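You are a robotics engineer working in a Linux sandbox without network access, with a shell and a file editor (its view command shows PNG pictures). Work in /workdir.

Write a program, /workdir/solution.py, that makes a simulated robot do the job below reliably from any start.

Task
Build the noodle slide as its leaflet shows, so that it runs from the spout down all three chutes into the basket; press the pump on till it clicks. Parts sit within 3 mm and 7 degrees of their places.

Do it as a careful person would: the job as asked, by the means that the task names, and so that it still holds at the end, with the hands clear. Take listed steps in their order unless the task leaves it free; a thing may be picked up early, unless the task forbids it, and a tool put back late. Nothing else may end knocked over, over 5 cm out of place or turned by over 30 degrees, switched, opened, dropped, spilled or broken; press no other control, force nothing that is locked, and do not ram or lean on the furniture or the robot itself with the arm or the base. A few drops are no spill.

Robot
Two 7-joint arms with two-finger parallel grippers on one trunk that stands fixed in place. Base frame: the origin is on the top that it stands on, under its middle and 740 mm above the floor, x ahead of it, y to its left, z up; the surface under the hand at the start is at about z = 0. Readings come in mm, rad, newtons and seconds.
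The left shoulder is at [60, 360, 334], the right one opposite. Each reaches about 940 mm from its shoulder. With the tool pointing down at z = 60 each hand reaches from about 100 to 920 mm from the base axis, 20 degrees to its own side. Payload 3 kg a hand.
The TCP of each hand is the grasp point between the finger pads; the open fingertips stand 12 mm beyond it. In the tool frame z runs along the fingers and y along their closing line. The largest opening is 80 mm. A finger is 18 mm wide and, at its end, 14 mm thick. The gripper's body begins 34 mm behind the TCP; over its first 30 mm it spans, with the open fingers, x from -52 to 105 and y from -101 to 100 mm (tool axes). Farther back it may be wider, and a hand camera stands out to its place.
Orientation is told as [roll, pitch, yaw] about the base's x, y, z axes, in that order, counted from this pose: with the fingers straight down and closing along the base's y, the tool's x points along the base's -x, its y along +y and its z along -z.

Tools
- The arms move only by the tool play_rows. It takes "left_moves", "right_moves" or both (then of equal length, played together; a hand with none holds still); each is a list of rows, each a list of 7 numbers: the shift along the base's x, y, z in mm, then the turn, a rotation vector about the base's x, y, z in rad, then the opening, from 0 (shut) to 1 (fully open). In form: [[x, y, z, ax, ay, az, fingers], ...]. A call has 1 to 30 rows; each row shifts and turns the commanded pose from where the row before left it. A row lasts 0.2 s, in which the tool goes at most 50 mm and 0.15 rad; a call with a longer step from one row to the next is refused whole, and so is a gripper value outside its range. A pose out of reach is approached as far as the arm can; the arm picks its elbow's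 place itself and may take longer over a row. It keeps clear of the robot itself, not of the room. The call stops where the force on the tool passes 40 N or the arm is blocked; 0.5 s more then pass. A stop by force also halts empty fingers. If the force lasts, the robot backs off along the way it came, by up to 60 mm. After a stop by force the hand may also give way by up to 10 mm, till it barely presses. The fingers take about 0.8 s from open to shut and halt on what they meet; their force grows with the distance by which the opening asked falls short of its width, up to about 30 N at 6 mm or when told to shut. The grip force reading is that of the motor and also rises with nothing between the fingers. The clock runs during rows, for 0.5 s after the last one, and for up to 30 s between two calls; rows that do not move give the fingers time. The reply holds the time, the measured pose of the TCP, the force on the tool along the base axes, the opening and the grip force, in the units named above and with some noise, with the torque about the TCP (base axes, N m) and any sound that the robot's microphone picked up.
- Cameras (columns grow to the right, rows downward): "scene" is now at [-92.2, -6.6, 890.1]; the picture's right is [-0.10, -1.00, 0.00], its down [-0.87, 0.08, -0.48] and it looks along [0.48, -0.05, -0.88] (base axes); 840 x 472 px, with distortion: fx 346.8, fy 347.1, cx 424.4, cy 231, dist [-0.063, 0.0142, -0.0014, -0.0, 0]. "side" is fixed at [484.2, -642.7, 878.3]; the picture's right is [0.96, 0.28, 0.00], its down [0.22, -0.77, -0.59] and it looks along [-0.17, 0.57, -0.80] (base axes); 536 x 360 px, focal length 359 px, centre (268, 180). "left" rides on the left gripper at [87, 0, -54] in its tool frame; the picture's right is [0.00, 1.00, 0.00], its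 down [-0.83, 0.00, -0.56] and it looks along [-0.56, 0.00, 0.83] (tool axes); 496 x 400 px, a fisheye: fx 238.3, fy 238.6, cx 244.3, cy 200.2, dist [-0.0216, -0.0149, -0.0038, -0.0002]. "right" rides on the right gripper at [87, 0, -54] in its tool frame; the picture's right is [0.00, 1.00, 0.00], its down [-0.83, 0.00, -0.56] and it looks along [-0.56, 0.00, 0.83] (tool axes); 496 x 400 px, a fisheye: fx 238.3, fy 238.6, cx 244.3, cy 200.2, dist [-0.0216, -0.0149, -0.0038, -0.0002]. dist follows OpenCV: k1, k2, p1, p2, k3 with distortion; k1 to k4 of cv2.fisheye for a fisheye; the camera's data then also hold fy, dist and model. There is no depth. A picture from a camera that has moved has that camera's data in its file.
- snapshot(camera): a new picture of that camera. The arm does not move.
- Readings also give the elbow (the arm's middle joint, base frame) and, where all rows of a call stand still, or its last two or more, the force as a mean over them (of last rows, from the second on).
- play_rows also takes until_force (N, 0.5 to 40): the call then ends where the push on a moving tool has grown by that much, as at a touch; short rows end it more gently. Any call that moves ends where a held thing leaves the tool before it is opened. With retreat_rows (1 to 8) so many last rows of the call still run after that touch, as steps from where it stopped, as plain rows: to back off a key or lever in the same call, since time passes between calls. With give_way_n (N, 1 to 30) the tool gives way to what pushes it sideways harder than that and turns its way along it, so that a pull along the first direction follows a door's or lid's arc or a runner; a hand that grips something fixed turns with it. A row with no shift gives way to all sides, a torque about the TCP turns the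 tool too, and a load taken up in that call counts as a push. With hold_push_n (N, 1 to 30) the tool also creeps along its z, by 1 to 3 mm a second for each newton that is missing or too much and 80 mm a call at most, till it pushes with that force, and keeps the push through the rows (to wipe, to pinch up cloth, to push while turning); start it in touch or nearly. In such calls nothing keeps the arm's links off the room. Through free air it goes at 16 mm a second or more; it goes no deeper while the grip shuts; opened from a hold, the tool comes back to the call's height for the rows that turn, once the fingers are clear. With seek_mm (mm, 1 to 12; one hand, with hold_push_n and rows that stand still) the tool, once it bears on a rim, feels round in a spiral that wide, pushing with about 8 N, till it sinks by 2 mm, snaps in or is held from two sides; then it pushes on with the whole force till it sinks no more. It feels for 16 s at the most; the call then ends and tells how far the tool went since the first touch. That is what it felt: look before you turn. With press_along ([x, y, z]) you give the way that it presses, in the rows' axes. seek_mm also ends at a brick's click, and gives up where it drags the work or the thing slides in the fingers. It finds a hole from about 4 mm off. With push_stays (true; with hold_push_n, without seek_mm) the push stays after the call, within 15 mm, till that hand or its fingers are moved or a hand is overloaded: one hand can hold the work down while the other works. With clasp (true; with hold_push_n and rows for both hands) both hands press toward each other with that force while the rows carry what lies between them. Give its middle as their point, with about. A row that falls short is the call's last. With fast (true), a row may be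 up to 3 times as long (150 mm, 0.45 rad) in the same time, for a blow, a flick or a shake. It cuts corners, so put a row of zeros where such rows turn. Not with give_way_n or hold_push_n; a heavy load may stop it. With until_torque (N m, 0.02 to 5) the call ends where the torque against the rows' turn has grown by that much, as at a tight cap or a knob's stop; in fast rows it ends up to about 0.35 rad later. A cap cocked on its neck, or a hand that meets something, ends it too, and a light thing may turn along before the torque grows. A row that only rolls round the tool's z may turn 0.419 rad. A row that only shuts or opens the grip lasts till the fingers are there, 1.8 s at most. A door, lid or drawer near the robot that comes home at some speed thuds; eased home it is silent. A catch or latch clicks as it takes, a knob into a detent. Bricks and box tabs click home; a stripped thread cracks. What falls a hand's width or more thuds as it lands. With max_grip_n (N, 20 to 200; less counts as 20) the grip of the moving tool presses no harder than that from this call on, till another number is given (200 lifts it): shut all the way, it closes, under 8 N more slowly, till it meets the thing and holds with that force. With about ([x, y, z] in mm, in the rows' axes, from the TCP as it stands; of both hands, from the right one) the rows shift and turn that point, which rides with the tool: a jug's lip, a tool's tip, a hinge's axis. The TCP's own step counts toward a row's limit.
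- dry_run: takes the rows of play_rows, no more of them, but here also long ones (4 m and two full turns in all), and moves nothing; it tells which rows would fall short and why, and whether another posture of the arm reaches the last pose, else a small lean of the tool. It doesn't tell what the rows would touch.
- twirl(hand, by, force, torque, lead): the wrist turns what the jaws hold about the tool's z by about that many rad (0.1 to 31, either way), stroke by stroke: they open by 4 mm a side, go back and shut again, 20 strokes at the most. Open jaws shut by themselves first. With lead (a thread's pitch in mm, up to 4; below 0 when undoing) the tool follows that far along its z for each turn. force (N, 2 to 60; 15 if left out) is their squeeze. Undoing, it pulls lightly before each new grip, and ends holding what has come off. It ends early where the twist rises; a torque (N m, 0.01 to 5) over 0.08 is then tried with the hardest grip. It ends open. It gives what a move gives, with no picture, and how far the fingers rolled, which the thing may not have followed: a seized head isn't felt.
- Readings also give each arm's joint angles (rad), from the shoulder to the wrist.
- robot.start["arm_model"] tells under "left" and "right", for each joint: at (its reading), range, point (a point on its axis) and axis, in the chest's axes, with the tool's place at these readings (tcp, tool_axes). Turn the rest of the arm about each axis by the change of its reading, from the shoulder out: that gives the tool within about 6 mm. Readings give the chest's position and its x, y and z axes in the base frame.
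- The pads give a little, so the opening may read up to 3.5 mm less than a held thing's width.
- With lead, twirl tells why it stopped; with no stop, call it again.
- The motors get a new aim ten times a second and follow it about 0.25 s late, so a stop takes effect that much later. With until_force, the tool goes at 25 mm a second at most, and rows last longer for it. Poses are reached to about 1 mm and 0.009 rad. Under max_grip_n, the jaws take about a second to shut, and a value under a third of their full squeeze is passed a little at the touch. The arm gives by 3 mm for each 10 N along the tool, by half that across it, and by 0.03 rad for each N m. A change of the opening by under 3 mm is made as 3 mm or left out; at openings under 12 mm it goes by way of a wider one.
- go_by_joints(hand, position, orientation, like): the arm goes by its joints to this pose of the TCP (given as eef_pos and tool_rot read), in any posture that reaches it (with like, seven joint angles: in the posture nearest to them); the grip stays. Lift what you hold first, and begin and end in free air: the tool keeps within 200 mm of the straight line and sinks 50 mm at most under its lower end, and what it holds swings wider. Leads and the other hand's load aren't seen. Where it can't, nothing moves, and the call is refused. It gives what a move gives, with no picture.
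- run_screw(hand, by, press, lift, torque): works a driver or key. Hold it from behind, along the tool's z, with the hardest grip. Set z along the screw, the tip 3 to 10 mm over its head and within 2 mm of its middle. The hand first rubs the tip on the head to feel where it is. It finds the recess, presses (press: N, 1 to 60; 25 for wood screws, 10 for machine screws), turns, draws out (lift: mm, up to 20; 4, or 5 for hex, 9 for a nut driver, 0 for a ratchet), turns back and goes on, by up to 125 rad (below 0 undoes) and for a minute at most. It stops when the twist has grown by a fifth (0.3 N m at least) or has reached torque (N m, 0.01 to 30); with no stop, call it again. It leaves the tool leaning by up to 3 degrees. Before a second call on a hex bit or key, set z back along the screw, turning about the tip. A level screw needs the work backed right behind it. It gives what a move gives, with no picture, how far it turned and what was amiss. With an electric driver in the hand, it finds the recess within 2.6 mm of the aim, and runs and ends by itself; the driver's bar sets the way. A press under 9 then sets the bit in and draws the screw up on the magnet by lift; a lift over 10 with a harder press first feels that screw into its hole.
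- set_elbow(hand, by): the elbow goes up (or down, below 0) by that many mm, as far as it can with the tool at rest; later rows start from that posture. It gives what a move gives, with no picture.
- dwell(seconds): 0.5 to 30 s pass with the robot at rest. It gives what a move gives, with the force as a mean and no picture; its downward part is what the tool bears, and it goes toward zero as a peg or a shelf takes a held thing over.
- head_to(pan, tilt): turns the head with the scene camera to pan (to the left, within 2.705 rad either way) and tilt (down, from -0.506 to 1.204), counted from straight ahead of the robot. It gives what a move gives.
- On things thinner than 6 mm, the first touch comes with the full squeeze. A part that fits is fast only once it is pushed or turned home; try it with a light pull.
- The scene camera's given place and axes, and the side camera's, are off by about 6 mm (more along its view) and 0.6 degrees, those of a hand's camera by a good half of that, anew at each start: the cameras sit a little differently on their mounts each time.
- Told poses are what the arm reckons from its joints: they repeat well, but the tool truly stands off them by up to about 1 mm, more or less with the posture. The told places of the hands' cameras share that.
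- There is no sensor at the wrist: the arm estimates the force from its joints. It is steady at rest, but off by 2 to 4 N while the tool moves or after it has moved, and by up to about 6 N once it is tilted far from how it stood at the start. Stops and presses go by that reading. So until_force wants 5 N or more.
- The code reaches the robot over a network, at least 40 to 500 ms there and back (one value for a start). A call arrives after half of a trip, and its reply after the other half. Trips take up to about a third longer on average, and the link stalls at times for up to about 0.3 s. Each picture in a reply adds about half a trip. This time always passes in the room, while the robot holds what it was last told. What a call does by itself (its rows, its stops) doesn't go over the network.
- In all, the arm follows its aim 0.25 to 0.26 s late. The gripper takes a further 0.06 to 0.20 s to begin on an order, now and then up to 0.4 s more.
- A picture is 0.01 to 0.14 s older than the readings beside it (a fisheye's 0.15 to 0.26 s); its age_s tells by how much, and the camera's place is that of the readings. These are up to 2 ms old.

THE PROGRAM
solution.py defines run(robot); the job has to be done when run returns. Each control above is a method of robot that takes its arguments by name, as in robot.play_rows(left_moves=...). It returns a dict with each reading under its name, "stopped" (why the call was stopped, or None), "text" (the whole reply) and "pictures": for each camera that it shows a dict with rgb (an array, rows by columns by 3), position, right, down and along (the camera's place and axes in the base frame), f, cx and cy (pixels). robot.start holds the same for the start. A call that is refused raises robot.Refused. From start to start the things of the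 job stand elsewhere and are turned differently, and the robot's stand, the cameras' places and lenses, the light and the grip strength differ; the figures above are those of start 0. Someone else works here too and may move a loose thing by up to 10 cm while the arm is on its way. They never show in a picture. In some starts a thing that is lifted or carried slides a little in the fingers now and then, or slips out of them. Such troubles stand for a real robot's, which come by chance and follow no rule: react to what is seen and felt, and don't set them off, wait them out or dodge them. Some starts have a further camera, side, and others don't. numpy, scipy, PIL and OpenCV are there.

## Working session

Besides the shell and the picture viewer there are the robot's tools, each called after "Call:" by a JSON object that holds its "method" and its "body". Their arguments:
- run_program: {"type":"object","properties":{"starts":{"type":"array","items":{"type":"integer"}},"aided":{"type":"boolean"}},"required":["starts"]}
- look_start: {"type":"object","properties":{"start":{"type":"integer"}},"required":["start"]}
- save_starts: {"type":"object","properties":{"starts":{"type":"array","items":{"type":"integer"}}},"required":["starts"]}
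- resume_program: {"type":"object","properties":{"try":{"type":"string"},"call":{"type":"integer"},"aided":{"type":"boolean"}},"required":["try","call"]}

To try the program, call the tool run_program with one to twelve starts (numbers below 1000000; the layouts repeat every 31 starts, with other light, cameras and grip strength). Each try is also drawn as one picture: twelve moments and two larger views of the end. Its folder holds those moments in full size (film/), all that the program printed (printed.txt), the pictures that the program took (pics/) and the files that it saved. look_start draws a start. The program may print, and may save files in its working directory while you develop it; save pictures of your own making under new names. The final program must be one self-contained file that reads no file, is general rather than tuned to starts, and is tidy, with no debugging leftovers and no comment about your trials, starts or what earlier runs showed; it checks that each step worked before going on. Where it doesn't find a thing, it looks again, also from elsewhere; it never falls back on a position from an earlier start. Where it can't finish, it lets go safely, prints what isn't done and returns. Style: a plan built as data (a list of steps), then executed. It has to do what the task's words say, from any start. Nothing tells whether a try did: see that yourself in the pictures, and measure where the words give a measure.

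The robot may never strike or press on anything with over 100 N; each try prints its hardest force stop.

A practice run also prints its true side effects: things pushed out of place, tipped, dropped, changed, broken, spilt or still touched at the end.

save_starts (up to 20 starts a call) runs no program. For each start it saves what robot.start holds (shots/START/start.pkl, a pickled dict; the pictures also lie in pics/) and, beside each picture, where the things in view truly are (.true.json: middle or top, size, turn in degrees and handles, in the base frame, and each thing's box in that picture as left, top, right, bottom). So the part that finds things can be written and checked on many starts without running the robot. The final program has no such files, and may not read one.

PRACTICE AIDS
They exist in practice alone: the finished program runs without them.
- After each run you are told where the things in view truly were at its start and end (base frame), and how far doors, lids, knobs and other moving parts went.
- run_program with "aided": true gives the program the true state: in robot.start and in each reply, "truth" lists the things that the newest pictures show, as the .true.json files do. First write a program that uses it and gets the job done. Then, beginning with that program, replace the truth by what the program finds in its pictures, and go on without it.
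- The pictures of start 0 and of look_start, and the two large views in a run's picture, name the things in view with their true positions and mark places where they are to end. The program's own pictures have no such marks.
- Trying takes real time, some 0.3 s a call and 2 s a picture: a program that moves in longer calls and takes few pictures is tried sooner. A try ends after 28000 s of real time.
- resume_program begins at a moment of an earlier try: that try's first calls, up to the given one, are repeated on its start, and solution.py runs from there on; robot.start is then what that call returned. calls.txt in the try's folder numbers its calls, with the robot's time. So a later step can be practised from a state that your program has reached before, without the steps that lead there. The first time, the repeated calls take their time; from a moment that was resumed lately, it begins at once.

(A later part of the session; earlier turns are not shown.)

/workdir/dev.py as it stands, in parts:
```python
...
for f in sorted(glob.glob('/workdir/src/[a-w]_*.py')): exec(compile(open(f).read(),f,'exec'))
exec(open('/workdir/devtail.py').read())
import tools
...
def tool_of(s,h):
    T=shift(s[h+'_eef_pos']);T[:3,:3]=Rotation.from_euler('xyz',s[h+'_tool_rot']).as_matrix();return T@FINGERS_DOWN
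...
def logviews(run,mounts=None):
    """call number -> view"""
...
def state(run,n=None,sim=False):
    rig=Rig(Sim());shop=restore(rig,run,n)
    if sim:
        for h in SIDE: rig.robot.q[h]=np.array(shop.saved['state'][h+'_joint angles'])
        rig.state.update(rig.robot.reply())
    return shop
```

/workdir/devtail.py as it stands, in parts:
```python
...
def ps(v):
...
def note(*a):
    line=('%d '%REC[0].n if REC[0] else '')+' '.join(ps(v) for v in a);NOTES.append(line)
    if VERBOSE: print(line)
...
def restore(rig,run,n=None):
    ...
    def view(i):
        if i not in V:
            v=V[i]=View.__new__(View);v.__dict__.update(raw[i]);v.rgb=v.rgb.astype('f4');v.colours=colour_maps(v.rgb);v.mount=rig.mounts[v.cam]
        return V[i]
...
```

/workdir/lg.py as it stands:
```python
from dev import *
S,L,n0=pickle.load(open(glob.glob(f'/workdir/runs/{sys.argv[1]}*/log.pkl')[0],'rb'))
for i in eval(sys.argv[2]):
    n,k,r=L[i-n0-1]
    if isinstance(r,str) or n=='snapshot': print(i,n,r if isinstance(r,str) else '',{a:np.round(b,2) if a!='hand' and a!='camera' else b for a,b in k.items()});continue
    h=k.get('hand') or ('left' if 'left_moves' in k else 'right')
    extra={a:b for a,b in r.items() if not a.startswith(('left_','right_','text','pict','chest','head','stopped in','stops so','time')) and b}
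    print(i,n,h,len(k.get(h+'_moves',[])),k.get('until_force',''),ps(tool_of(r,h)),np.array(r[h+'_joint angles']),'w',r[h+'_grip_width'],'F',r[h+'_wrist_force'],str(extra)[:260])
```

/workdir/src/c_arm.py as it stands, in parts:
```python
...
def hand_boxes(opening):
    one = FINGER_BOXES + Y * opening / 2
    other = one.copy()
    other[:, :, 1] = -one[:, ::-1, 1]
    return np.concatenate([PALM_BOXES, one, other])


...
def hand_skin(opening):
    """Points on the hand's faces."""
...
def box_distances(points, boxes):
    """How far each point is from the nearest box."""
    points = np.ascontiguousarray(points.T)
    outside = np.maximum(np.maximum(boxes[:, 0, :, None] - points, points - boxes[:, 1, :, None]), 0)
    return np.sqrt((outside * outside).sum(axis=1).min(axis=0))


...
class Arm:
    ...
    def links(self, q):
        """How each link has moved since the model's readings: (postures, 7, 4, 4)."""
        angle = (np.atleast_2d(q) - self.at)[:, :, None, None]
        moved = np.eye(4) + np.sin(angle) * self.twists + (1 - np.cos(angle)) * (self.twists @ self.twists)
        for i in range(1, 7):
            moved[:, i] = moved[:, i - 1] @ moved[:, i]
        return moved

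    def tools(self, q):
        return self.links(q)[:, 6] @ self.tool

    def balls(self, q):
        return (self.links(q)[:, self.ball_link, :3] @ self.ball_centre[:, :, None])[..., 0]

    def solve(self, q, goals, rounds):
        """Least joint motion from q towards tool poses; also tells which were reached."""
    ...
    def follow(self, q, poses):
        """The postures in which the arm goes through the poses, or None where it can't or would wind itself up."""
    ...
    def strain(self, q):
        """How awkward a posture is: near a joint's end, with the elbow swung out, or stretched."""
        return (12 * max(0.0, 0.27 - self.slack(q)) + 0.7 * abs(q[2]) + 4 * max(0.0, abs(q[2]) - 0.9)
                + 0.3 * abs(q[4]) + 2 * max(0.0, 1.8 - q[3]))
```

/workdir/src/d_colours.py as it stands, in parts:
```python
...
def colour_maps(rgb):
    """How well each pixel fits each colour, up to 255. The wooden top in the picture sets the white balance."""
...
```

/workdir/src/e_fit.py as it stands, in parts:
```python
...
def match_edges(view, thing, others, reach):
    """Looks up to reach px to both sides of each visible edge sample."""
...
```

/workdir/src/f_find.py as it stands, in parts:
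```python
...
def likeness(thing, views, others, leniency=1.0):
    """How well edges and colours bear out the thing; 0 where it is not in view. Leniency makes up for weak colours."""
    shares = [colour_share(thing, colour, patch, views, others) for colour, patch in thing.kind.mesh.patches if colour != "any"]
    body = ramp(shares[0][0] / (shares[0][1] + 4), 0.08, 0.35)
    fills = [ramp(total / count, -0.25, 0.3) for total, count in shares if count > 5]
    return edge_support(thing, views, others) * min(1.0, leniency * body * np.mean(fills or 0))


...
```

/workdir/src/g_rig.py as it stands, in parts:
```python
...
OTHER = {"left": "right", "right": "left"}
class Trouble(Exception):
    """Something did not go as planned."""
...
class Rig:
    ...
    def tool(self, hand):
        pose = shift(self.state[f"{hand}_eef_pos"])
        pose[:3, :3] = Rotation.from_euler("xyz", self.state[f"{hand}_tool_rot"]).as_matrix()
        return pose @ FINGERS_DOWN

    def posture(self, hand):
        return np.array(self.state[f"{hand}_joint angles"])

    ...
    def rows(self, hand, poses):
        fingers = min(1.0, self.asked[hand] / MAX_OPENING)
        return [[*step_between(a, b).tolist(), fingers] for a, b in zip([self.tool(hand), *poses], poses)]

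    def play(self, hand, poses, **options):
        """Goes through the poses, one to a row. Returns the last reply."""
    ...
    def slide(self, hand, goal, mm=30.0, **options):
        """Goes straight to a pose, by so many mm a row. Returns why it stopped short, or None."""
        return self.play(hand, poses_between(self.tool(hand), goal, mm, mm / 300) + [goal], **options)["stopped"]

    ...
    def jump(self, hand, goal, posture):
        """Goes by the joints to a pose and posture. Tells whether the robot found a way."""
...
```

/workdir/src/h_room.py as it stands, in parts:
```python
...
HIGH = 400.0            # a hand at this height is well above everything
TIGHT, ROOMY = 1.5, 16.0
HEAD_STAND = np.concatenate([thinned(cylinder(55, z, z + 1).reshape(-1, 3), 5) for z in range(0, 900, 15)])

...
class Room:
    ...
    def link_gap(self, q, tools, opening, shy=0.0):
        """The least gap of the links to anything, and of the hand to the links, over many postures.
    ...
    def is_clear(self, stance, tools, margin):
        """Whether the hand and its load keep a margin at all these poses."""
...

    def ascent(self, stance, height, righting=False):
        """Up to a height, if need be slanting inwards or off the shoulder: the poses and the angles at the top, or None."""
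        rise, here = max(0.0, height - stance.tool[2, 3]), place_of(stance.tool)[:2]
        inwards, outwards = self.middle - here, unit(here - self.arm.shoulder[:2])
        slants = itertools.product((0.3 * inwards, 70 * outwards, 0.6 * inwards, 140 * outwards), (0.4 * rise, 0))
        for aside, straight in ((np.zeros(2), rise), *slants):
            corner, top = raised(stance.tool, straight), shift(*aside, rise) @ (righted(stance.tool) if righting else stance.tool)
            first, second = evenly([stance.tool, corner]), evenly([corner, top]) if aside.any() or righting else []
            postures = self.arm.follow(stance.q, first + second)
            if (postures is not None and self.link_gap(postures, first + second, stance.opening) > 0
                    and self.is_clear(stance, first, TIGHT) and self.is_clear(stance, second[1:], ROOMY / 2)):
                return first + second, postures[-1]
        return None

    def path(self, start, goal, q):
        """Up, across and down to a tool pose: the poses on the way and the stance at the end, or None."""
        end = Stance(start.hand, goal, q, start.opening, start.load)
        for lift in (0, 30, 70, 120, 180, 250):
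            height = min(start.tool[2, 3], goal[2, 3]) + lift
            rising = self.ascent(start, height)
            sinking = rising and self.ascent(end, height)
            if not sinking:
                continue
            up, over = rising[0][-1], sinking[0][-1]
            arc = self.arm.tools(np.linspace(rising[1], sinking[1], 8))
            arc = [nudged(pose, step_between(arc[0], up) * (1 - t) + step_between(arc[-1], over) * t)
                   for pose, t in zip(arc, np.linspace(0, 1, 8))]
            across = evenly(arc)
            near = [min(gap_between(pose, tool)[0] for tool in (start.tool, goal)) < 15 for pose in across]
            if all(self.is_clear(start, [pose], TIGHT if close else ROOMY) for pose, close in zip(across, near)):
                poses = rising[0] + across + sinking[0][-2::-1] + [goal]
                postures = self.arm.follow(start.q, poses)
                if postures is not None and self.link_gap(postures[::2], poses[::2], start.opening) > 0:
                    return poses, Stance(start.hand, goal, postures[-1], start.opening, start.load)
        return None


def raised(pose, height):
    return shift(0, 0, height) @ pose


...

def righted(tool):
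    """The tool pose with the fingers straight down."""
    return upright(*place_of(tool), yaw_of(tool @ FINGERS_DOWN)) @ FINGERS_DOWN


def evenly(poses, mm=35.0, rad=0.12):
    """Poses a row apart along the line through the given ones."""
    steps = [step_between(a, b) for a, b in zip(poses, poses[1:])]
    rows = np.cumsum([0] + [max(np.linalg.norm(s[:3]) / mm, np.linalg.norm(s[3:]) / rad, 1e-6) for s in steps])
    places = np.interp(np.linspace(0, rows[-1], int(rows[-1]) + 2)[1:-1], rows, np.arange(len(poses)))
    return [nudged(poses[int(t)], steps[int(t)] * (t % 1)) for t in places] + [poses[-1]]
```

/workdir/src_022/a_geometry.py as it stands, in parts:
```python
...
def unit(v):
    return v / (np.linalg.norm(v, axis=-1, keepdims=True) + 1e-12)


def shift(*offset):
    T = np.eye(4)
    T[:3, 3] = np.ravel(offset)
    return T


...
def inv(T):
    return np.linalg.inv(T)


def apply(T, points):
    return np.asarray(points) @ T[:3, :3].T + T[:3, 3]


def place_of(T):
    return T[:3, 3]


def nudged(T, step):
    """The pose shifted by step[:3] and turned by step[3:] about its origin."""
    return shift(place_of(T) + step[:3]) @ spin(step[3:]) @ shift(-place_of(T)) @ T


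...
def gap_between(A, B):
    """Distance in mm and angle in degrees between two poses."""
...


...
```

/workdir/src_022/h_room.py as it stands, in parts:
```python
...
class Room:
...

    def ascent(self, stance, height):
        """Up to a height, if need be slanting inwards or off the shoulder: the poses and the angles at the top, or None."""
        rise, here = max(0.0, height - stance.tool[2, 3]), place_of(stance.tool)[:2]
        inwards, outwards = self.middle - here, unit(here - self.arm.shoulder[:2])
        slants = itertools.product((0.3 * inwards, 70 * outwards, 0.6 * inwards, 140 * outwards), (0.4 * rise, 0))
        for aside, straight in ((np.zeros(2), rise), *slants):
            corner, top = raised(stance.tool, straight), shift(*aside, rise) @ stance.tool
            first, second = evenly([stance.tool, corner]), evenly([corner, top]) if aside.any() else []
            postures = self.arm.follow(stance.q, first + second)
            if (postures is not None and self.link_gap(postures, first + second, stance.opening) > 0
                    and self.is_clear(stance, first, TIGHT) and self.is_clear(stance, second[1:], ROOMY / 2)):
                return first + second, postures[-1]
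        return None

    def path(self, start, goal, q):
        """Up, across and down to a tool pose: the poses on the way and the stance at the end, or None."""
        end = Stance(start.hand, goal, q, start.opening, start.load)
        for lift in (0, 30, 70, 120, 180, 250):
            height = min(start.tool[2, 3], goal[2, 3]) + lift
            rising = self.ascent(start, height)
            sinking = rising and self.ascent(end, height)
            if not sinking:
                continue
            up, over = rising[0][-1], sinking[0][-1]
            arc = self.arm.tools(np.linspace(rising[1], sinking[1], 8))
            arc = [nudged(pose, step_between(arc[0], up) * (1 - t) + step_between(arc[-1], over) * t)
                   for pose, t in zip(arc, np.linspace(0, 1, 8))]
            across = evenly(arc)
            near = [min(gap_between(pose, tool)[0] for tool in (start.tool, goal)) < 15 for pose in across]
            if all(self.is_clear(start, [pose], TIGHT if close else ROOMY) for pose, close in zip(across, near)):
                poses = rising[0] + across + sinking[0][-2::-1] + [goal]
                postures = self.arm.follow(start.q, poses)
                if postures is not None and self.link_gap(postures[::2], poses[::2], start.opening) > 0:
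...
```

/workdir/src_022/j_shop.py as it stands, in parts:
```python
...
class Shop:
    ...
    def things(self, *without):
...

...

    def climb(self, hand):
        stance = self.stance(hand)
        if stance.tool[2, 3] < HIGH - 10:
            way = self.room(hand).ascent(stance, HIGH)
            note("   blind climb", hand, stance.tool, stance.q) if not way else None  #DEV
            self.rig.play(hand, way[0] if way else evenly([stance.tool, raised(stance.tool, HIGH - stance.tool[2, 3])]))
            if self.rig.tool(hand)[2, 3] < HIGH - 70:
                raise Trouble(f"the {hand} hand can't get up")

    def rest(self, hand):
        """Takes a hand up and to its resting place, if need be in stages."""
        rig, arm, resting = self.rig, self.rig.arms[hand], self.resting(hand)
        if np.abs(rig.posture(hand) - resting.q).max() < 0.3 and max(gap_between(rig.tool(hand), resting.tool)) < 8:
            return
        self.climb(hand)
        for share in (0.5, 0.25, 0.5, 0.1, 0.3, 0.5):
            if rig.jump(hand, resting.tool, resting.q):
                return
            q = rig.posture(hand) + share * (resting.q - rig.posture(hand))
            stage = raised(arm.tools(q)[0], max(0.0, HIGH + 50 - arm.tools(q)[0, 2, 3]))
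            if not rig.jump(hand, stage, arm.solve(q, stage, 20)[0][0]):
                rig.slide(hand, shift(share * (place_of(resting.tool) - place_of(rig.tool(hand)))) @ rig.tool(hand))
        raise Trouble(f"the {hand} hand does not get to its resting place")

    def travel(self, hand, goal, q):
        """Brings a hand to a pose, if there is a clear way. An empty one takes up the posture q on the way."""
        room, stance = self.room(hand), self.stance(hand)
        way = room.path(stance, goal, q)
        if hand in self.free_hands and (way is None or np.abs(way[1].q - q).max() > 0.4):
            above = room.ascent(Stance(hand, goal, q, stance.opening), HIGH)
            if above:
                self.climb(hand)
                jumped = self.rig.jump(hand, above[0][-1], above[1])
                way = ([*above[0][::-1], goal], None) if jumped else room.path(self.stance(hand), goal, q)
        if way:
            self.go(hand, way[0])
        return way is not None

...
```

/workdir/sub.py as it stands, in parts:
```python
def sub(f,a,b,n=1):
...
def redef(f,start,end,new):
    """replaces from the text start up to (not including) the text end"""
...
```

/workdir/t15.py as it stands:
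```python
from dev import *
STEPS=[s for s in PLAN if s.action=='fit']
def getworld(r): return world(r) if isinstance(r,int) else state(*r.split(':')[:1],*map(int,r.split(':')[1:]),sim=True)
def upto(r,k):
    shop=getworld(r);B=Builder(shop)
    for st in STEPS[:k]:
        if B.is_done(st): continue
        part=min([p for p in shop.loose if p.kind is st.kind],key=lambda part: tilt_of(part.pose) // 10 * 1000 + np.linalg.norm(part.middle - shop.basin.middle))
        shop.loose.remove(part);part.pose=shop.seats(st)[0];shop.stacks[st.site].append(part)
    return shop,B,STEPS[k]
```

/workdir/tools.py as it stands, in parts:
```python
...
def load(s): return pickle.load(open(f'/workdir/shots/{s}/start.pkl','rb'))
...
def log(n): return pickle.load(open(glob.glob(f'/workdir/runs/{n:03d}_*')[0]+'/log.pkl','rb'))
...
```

```bash
cd /workdir && export OMP_NUM_THREADS=1 OPENBLAS_NUM_THREADS=1; cat > ed.py <<'EOF'
from sub import *
redef('h_room','    def ascent(self','    def path(self','''    def ascent(self, stance, height):
        """Up to a height, if need be slanting inwards or off the shoulder: the poses and the angles at the top, or None."""
        rise, here = max(0.0, height - stance.tool[2, 3]), place_of(stance.tool)[:2]
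        inwards, outwards = self.middle - here, unit(here - self.arm.shoulder[:2])
        slants = itertools.product((0.3 * inwards, 70 * outwards, 0.6 * inwards, 140 * outwards), (0.4 * rise, 0))
        for aside, straight in ((np.zeros(2), rise), *slants):
            corner, top = raised(stance.tool, straight), shift(*aside, rise) @ stance.tool
            first, second = evenly([stance.tool, corner]), evenly([corner, top]) if aside.any() else []
            postures = self.arm.follow(stance.q, first + second)
            if (postures is not None and self.link_gap(postures, first + second, stance.opening) > 0
                    and self.is_clear(stance, first, TIGHT) and self.is_clear(stance, second[1:], ROOMY / 2)):
                return first + second, postures[-1]
        return None

    def escape(self, stance, height):
        """The poses of a winding way up for a cramped arm, or as high as it finds one."""
        def merit(way):
            return way[0][-1][2, 3] - 12 * self.arm.strain(way[1]) - 3 * len(way[0])

        ways, tried = [([stance.tool], stance.q)], []
        while ways and len(tried) < 120 and not (tried and tried[-1][0][-1][2, 3] > height):
            tried.append(ways.pop())
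            poses, q = tried[-1]
            for pose in (nudged(poses[-1], step) for step in WRIGGLES):
                after = self.arm.follow(q, [pose])
                if (after is not None and self.link_gap(after, [pose], stance.opening) > 0
                        and self.is_clear(stance, [pose], min(ROOMY, TIGHT * 2 ** len(poses)))):
                    ways.append(([*poses, pose], after[0]))
            ways.sort(key=merit)
        return max(tried, key=lambda way: way[0][-1][2, 3])[0]

''')
redef('h_room','def righted(','def evenly(','')
sub('h_room','''HEAD_STAND =''','''WRIGGLES = [np.array([*(25 * aside), rise, *(0.1 * tilt)]) for rise in (8, 25) for way in (0 * X, X, -X, Y, -Y)
            for aside, tilt in ((way[:2], 0 * X), (np.zeros(2), way))][1:]
HEAD_STAND =''')
redef('j_shop','    def climb(self','    def travel(self','''    def climb(self, hand):
        """Takes a hand up above everything. Where no clear way is known, it feels its way straight up."""
        rig, room, stance = self.rig, self.room(hand), self.stance(hand)
        if stance.tool[2, 3] < HIGH - 10:
            way = room.ascent(stance, HIGH)
            note("   escape", hand, stance.tool, stance.q) if not way else None  #DEV
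            rig.play(hand, way[0] if way else room.escape(stance, HIGH))
        if rig.tool(hand)[2, 3] < HIGH - 70:
            note("   blind climb", hand, rig.tool(hand), rig.posture(hand))  #DEV
            rig.slide(hand, raised(rig.tool(hand), HIGH - rig.tool(hand)[2, 3]), 5, until_force=15)
        if rig.tool(hand)[2, 3] < HIGH / 2:
            raise Trouble(f"the {hand} hand can't get up")

    def rest(self, hand):
        """Takes a hand up and to its resting place, if need be in stages."""
        rig, arm, resting = self.rig, self.rig.arms[hand], self.resting(hand)
        if np.abs(rig.posture(hand) - resting.q).max() < 0.3 and max(gap_between(rig.tool(hand), resting.tool)) < 8:
            return
        self.climb(hand)
        for share in (0.5, 0.25, 0.5, 0.1, 0.3, 0.5):
            if rig.jump(hand, resting.tool, resting.q):
                return
            q = rig.posture(hand) + share * (resting.q - rig.posture(hand))
            stage = raised(arm.tools(q)[0], max(0.0, HIGH + 50 - arm.tools(q)[0, 2, 3]))
            if not rig.jump(hand, stage, arm.solve(q, stage, 20)[0][0]):
                rig.slide(hand, shift(share * (place_of(resting.tool) - place_of(rig.tool(hand)))) @ rig.tool(hand))
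        if gap_between(rig.tool(hand), resting.tool)[0] > 100:
            raise Trouble(f"the {hand} hand does not get to its resting place")

''')
EOF
python ed.py; cat > x4.py <<'EOF'
from t15 import *
print(np.array(WRIGGLES))
shop=state('022_start94',93,sim=True);V=logviews('022_start94')
shop.rig.state.update(V[98].state);st=shop.stance('right');room=shop.room('right');print(st.q,room.arm.low,room.arm.high)
t0=time.time();P=room.escape(st,HIGH);q=st.q;print(time.time()-t0)
for p in P:
    (q,),ok=room.arm.solve(q,p,5);print(ps(p),q,ok,room.link_gap(q,[p],54).round())
EOF
python x4.py
```

```text
[[  0.    0.    8.    0.    0.    0. ]
 [ 25.    0.    8.    0.    0.    0. ]
 [  0.    0.    8.    0.1   0.    0. ]
 [-25.   -0.    8.    0.    0.    0. ]
 [  0.    0.    8.   -0.1  -0.   -0. ]
 [  0.   25.    8.    0.    0.    0. ]
 [  0.    0.    8.    0.    0.1   0. ]
 [ -0.  -25.    8.    0.    0.    0. ]
 [  0.    0.    8.   -0.   -0.1  -0. ]
 [  0.    0.   25.    0.    0.    0. ]
 [  0.    0.   25.    0.    0.    0. ]
 [ 25.    0.   25.    0.    0.    0. ]
 [  0.    0.   25.    0.1   0.    0. ]
 [-25.   -0.   25.    0.    0.    0. ]
 [  0.    0.   25.   -0.1  -0.   -0. ]
 [  0.   25.   25.    0.    0.    0. ]
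 [  0.    0.   25.    0.    0.1   0. ]
 [ -0.  -25.   25.    0.    0.    0. ]
 [  0.    0.   25.   -0.   -0.1  -0. ]]
[-0.21 -0.1   0.5   2.95  2.13  0.35 -2.6 ] [-2.86 -1.73 -2.86  0.1  -2.86 -0.58 -3.65] [2.86 1.73 2.86 3.04 2.86 3.12 2.08]
0.22432374954223633
(349.2 -297.1 92.4 y46.6 t30.0) [-0.21 -0.1   0.5   2.95  2.13  0.35 -2.61] [ True] 49.0
(374.2 -297.1 117.4 y46.6 t30.0) [-0.18 -0.17  0.48  2.94  1.92  0.34 -2.36] [ True] 72.0
(399.2 -297.1 142.4 y46.6 t30.0) [-0.17 -0.22  0.45  2.92  1.7   0.35 -2.14] [ True] 98.0
(399.2 -297.1 167.4 y45.4 t26.4) [-0.16 -0.35  0.4   2.95  1.28  0.45 -1.72] [ True] 120.0
(424.2 -297.1 192.4 y45.4 t26.4) [-0.2  -0.37  0.4   2.9   1.13  0.5  -1.59] [ True] 145.0
(449.2 -297.1 217.4 y45.4 t26.4) [-0.25 -0.37  0.4   2.82  1.01  0.56 -1.5 ] [ True] 168.0
(474.2 -297.1 242.4 y45.4 t26.4) [-0.29 -0.36  0.4   2.74  0.92  0.61 -1.42] [ True] 184.0
(474.2 -322.1 267.4 y45.4 t26.4) [-0.33 -0.42  0.35  2.73  0.84  0.71 -1.41] [ True] 159.0
(474.2 -347.1 292.4 y45.4 t26.4) [-0.38 -0.47  0.3   2.69  0.77  0.81 -1.41] [ True] 134.0
(474.2 -372.1 317.4 y45.4 t26.4) [-0.42 -0.49  0.25  2.65  0.71  0.9  -1.41] [ True] 109.0
(474.2 -397.1 342.4 y45.4 t26.4) [-0.46 -0.51  0.21  2.6   0.66  0.98 -1.42] [ True] 84.0
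(474.2 -422.1 367.4 y45.4 t26.4) [-0.49 -0.51  0.17  2.53  0.61  1.06 -1.42] [ True] 59.0
(474.2 -447.1 392.4 y45.4 t26.4) [-0.52 -0.49  0.13  2.46  0.57  1.14 -1.43] [ True] 34.0
(449.2 -447.1 417.4 y45.4 t26.4) [-0.53 -0.58  0.1   2.47  0.54  1.22 -1.42] [ True] 34.0
```

```bash
cd /workdir && export OMP_NUM_THREADS=1 OPENBLAS_NUM_THREADS=1; python - <<'EOF'
from sub import *
sub('devtail.py',"v.colours=colour_maps(v.rgb)","v.colours=colour_maps(v.rgb)")
redef('h_room','WRIGGLES =','HEAD_STAND =','''WRIGGLES = [np.array([0, 0, rise, 0, 0, 0]) + sign * step     # small steps up, with a shift or a tilt
            for rise, sign, step in itertools.product((8, 25), (1, -1), np.diag([25, 25, 0, 0.1, 0.1, 0])[:5])]
''')
EOF
cat > x5.py <<'EOF'
from dev import *
for run in eval(sys.argv[1]):
    try: S,raw=pickle.load(open(glob.glob(f'/workdir/runs/{run}*/states.pkl')[0],'rb'))
    except Exception: continue
    seen=set()
    for n in S:
        new=[i for i,t in enumerate(S[n]['loose']) if (t[0],tuple(t[1][:3,3].round())) not in seen and t[0]!='leaflet']
        if not new: continue
        shop=state(run,n)
        for i in new:
            p=shop.loose[i];seen.add((p.kind.name,tuple(p.pose[:3,3].round())));oth=shop.things(p);rows=[]
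            for v in p.views:
                e=match_edges(v,p,oth,2);rows.append((int(np.linalg.norm(v.eye-p.middle)),0 if e is None else int(e.length.sum()),round(float(likeness(p,[v],oth)),2)))
            good=[r for r in rows if r[2]>.13 and r[1]>50]
            if len(good)<4: print(run,n,p.kind.name,ps(p.pose),'%.2f'%likeness(p,p.views,oth),len(good),rows,flush=True)
EOF
(python x5.py "['022_start102','022_start98','022_start99']" > tmp/o1 & python x5.py "['022_start104','022_start101','022_start100','022_start93']" > tmp/o2; wait); cat tmp/o1 tmp/o2 | cut -c1-220
```

```text
022_start102 221 joint (309.1 181.7 26.3 y81.8 t68.4) 0.39 0 [(420, 0, 0.0), (456, 47, 0.39)]
022_start102 256 joint (383.4 -133.3 16.7 y-69.8 t62.4) 0.39 1 [(479, 131, 0.4), (595, 22, 0.0)]
022_start102 340 joint (329.8 337.1 30.9 y-96.7 t112.0) 0.39 0 [(506, 11, 0.0), (558, 33, 0.43), (648, 12, 0.0)]
022_start102 361 joint (382.1 -134.9 14.4 y-72.6 t61.9) 0.27 2 [(169, 352, 0.23), (482, 131, 0.36), (597, 21, 0.0)]
022_start102 390 joint (468.8 -122.9 4.0 y86.9 t0.0) 0.58 0 [(592, 0, 0.0), (707, 23, 0.58)]
022_start98 135 pump (272.0 -319.9 29.8 y60.8 t91.9) 0.44 3 [(291, 229, 0.44), (358, 134, 0.52), (437, 169, 0.39)]
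022_start104 291 joint (254.8 -201.9 23.5 y-9.5 t90.4) 0.30 3 [(366, 160, 0.29), (397, 166, 0.32), (496, 116, 0.3)]
022_start101 48 pump (643.5 -204.8 5.7 y-133.2 t49.2) 0.26 3 [(470, 161, 0.22), (608, 120, 0.25), (611, 120, 0.32), (683, 51, 0.1), (691, 49, 0.26)]
022_start93 310 dish (371.5 30.7 35.9 y-99.7 t82.4) 0.24 2 [(453, 95, 0.23), (452, 106, 0.23)]
022_start93 357 dish (371.7 31.7 35.7 y-116.3 t81.9) 0.27 2 [(454, 95, 0.28), (453, 102, 0.26)]
022_start93 439 dish (400.0 29.0 24.9 y167.3 t73.1) 0.19 2 [(299, 137, 0.11), (363, 146, 0.06), (449, 107, 0.21), (493, 102, 0.23)]
022_start93 511 dish (354.0 8.2 23.2 y8.7 t73.2) 0.24 2 [(394, 86, 0.21), (484, 110, 0.0), (536, 90, 0.19)]
```

```bash
cd /workdir && grep -n "pick\|TROUBLE\|effort\|gripped\|stop:" runs/022_start100/notes.txt | sed -n 1,45p | cut -c1-190; python lg.py 022_start100 "[118,119,120,121]" | cut -c1-420
```

```text
18:46 effort 1
19:46 pick right (529.4 -337.3 14.2 y-18.7 t71.3) (534.4 -337.0 18.0 y2.9 t3.7) 75.00
22:52    gripped dish 26.80 <0.0 -1.2 -0.5|-0.1 -0.0 0.1> [0.1 0.6 -0.1]
25:55    stop: stopped in row 8 (right hand): the held thing left the tool; the commanded pose is now the
26:55 TROUBLE the right hand ended 198 mm and 85 degrees short (stopped in row 8 (right hand): the held thing left the tool; the commanded pose is now the measured one)
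30:68 pick right (532.1 -394.5 14.1 y-63.4 t69.6) (553.9 -420.9 29.2 y-61.8 t41.0) 30.00
33:76    gripped dish 51.80 <-1.6 -0.1 0.0|-0.0 0.3 -0.1> [2.2 1.5 0.6]
40:88    stop: stopped in row 6 (right hand): the force on the tool changed by as much as was asked; the 
46:95 pick right (455.7 -234.8 8.0 y75.1 t0.0) (481.4 -209.0 49.0 y135.1 t12.5) 12.50
49:103    gripped basket 2.90 <-0.2 0.8 -0.7|-0.6 -0.1 -0.1> [0.1 -1.7 5.7]
58:113 effort 3
59:113 pick left (243.4 -361.3 28.7 y147.8 t90.4) (234.0 -356.2 30.6 y150.9 t10.3) 97.50
60:118 TROUBLE the left hand ended 69 mm and 0 degrees short (None)
63:135 effort 3
64:135 pick left (243.4 -361.3 28.7 y147.8 t90.4) (239.8 -359.6 30.7 y150.4 t7.5) 90.00
65:136 TROUBLE the left hand ended 56 mm and 29 degrees short (None)
68:148 effort a
69:148 pick left (243.4 -361.3 28.7 y147.8 t90.4) (224.2 -350.7 30.5 y151.4 t16.4) 105.00
70:150 TROUBLE the left hand ended 38 mm and 0 degrees short (None)
73:162 effort a
74:162 pick left (243.4 -361.3 28.7 y147.8 t90.4) (213.3 -344.5 30.4 y151.4 t16.4) 105.00
75:164 TROUBLE the left hand ended 53 mm and 1 degrees short (None)
78:176 effort a
79:176 pick left (243.4 -361.3 28.7 y147.8 t90.4) (208.1 -341.5 30.3 y151.4 t16.4) 105.00
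80:178 TROUBLE the left hand ended 72 mm and 0 degrees short (None)
83:190 TROUBLE no pump can be taken
85:201 TROUBLE no pump can be taken
87:211 TROUBLE no pump can be taken
89:221 TROUBLE no pump can be taken
91:232 TROUBLE no pump can be taken
118 play_rows left 10  (247.2 -340.6 161.5 y151.0 t10.2) [ 0.7   1.24  1.2   1.1  -1.04  1.57 -1.95] w 48.1 F [0.7, 0.2, 2.0] {'left hand out of reach, approached as far as the arm can': 'row 7 (row 7: the arm would meet the other arm; short by 34.0 mm and 0.0 rad)', "left joints allow a turn about the tool's z of": [1.745, 0.0]}
119 play_rows left 13  (351.1 -72.6 400.9 y151.0 t10.0) [-0.34  0.88  1.83  1.82 -0.8   1.77 -2.06] w 48.1 F [0.3, 0.1, 0.6] {"left joints allow a turn about the tool's z of": [1.745, -4.538]}
120 go_by_joints left 0  (379.7 449.8 450.4 y-0.0 t0.3) [-0.27 -0.72 -0.    2.42  0.    1.44 -0.28] w 48.1 F [0.8, -0.3, 1.0] {}
121 play_rows right 11  (265.5 -350.8 250.2 y-29.8 t28.9) [-0.27 -0.72  0.14  2.9   0.26  1.45  0.24] w 18.7 F [3.7, -1.3, 0.7] {"right joints allow a turn about the tool's z of": [2.793, -4.887]}
```

```bash
cd /workdir && export OMP_NUM_THREADS=1 OPENBLAS_NUM_THREADS=1; cat > x6.py <<'EOF'
from dev import *
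for f in sorted(glob.glob('runs/0[12]*/log.pkl')):
    try: S,L,*_=pickle.load(open(f,'rb'))
    except Exception: continue
    for i,(n,k,r) in enumerate(L):
        if not isinstance(r,str) and n=='play_rows' and 'meet the other arm' in str({a:b for a,b in r.items() if 'reach' in a}):
            h='left' if 'left_moves' in k else 'right';o=OTHER[h]
            q,qo=np.array(r[h+'_joint angles']),np.array(r[o+'_joint angles']);A,B=ARMS[h],ARMS[o]
            a,b=A.balls(q)[0],B.balls(qo)[0];T,To=tool_of(r,h),tool_of(r,o)
            D=np.linalg.norm(a[:,None]-b,axis=2)-A.ball_radius[:,None]-B.ball_radius;i1,i2=np.unravel_index(D.argmin(),D.shape)
            hb=hand_boxes(r[h+'_grip_width']);H=np.array([box_distances(apply(inv(T),b),hb[j:j+1])-B.ball_radius for j in range(len(hb))]);j1,j2=np.unravel_index(H.argmin(),H.shape)
            so=apply(To,hand_skin(round(r[o+'_grip_width'])))
            print(f[5:17],i+1,h,ps(T),'ball-ball %.0f(%d,%d)'%(D.min(),i1,i2),'hand-ball %.0f(box%d,%d)'%(H.min(),j1,j2),'ball-hand %.0f'%(cKDTree(so).query(a)[0]-A.ball_radius).min(),'hand-hand %.0f'%box_distances(apply(inv(T),so),hb).min())
EOF
python x6.py
```

```text
016_start11/ 306 left (233.6 -283.2 337.8 y171.2 t14.3) ball-ball 3(27,24) hand-ball 29(box3,24) ball-hand 29 hand-hand 18
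016_start11/ 318 left (231.9 -282.9 340.1 y171.2 t13.5) ball-ball 1(27,24) hand-ball 27(box3,24) ball-hand 33 hand-hand 22
016_start11/ 330 left (230.7 -282.7 341.3 y171.1 t12.7) ball-ball 1(27,24) hand-ball 25(box3,24) ball-hand 36 hand-hand 26
020_start58/ 493 left (248.5 -310.6 133.3 y-156.1 t0.4) ball-ball 57(26,8) hand-ball 46(box3,8) ball-hand 110 hand-hand 114
020_start67/ 303 left (267.3 -329.9 190.5 y-38.6 t1.6) ball-ball 86(28,8) hand-ball 51(box6,8) ball-hand 53 hand-hand 58
022_start100 118 left (247.2 -340.6 161.5 y151.0 t10.2) ball-ball 81(25,8) hand-ball 69(box1,3) ball-hand 60 hand-hand 81
022_start100 136 left (246.3 -334.6 143.8 y179.3 t3.2) ball-ball 64(26,8) hand-ball 61(box3,8) ball-hand 92 hand-hand 98
022_start100 150 left (241.9 -349.5 130.1 y151.6 t16.4) ball-ball 77(25,8) hand-ball 73(box2,3) ball-hand 68 hand-hand 86
022_start100 164 left (227.4 -351.0 149.2 y151.2 t16.9) ball-ball 77(25,8) hand-ball 59(box2,3) ball-hand 68 hand-hand 77
022_start100 178 left (218.9 -357.2 169.2 y151.7 t16.4) ball-ball 77(25,8) hand-ball 50(box2,4) ball-hand 46 hand-hand 68
```

```bash
cd /workdir && export OMP_NUM_THREADS=1 OPENBLAS_NUM_THREADS=1; cat > x7.py <<'EOF'
from dev import *
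def skeleton(h,r):
    A=ARMS[h];q=np.array(r[h+'_joint angles']);M=A.links(q)[0];P=np.array([apply(M[max(i-1,0)],A.points[i]) for i in range(7)]);T=tool_of(r,h)
    seg=lambda a,b:np.linspace(a,b,40)
    return {'ped':seg(P[1]*[1,1,0],P[1]),'sh':P[1][None],'up':seg(P[1],P[3]),'el':P[3][None],'fore':seg(P[3],P[4]),'wr':P[4][None],'w-f':seg(P[4],P[6]),'hand':seg(P[6],place_of(T)),'tcp':place_of(T)[None],'palm':seg(apply(T,[0,-70,-70]),apply(T,[0,70,-70])),'cam':apply(T,[87,0,-54])[None]}
E=[]
for f in sorted(glob.glob('runs/02*/log.pkl')):
    try: S,L,*_=pickle.load(open(f,'rb'))
    except Exception: continue
    for i,(n,k,r) in enumerate(L):
        if not isinstance(r,str) and n=='play_rows' and 'meet the other arm' in str({a:b for a,b in r.items() if 'reach' in a}):
            h='left' if 'left_moves' in k else 'right';o=OTHER[h];a,b=skeleton(h,r),skeleton(o,r)
            E.append({(x,y):np.linalg.norm(a[x][:,None]-b[y],axis=2).min() for x in a for y in b});print(f[5:17],i+1,ps(tool_of(r,o)),np.array(r[o+'_joint angles']),np.array(r[h+'_joint angles']),[v for a,v in r.items() if 'reach' in a][0][:150])
for k in sorted(E[0],key=lambda k:np.mean([e[k] for e in E]))[:26]: print(k,np.array([e[k] for e in E]).round())
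EOF
python x7.py
```

```text
020_start58/ 493 (379.6 -450.3 449.4 y0.0 t0.2) [-0.27 -0.73 -0.    2.43  0.    1.44 -0.27] [ 0.68  0.87  0.79  1.57 -0.7   1.   -1.05] row 13 (row 13: the arm would meet the other arm; short by 33.0 mm and 0.07 rad)
020_start67/ 303 (380.0 -450.1 449.8 y-0.1 t0.1) [-0.28 -0.72  0.    2.43  0.    1.44 -0.27] [ 0.88  0.74  0.52  1.45 -0.36  1.04  0.79] row 15 (row 15: the arm would meet the other arm; short by 11.0 mm and 0.035 rad)
022_start100 118 (379.5 -450.2 450.2 y-0.1 t0.1) [-0.27 -0.72 -0.    2.43 -0.    1.44 -0.27] [ 0.7   1.24  1.2   1.1  -1.04  1.57 -1.95] row 7 (row 7: the arm would meet the other arm; short by 34.0 mm and 0.0 rad)
022_start100 136 (380.4 -449.8 450.4 y-0.2 t0.2) [-0.28 -0.72  0.    2.42  0.    1.44 -0.27] [ 0.55  1.33  1.34  1.32 -1.26  1.47 -1.34] row 11 (row 11: the arm would meet the other arm; short by 7.0 mm and 0.052 rad)
022_start100 150 (379.3 -449.7 449.8 y0.2 t0.2) [-0.27 -0.73  0.    2.43  0.    1.44 -0.28] [ 1.01  1.14  0.6   0.88 -0.43  1.51 -2.18] row 7 (row 7: the arm would meet the other arm; short by 20.0 mm and 0.0 rad)
022_start100 164 (380.2 -449.9 450.0 y0.1 t0.1) [-0.28 -0.72  0.    2.42  0.    1.44 -0.28] [ 0.88  1.28  1.06  0.84 -0.84  1.65 -2.05] row 7 (row 7: the arm would meet the other arm; short by 11.0 mm and 0.0 rad)
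022_start100 178 (379.6 -450.0 449.5 y0.2 t0.2) [-0.27 -0.72  0.    2.43  0.    1.44 -0.28] [ 0.88  1.33  1.21  0.79 -0.97  1.73 -2.02] row 9 (row 9: the arm would meet the other arm; short by 24.0 mm and 0.0 rad)
('palm', 'ped') [192. 167. 165. 186. 172. 159. 155.]
('hand', 'ped') [194. 209. 188. 187. 182. 168. 159.]
('tcp', 'ped') [195. 209. 188. 188. 182. 168. 159.]
('w-f', 'ped') [194. 212. 191. 187. 198. 184. 176.]
('w-f', 'sh') [216. 215. 201. 205. 207. 196. 185.]
('w-f', 'up') [216. 215. 201. 205. 207. 196. 185.]
('palm', 'sh') [232. 181. 200. 222. 226. 204. 188.]
('palm', 'up') [232. 181. 200. 222. 226. 204. 188.]
('hand', 'sh') [219. 216. 205. 207. 226. 205. 189.]
('hand', 'up') [219. 216. 205. 207. 226. 205. 189.]
('w-f', 'palm') [269. 222. 200. 232. 213. 201. 188.]
('fore', 'palm') [269. 222. 200. 232. 213. 201. 188.]
('wr', 'palm') [269. 222. 200. 232. 213. 201. 188.]
('w-f', 'hand') [277. 226. 208. 239. 203. 195. 188.]
('w-f', 'tcp') [277. 226. 208. 239. 203. 195. 188.]
('w-f', 'cam') [283. 233. 204. 242. 206. 193. 177.]
('fore', 'cam') [283. 239. 204. 242. 206. 193. 177.]
('wr', 'cam') [283. 239. 204. 242. 206. 193. 177.]
('fore', 'hand') [282. 248. 208. 240. 203. 195. 188.]
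('fore', 'tcp') [282. 248. 208. 240. 203. 195. 188.]
('wr', 'hand') [282. 248. 208. 240. 203. 195. 188.]
('wr', 'tcp') [282. 248. 208. 240. 203. 195. 188.]
('fore', 'ped') [240. 244. 224. 231. 213. 212. 209.]
('fore', 'sh') [240. 244. 224. 231. 213. 212. 209.]
('fore', 'up') [240. 244. 224. 231. 213. 212. 209.]
('wr', 'ped') [240. 244. 224. 231. 213. 212. 209.]
```

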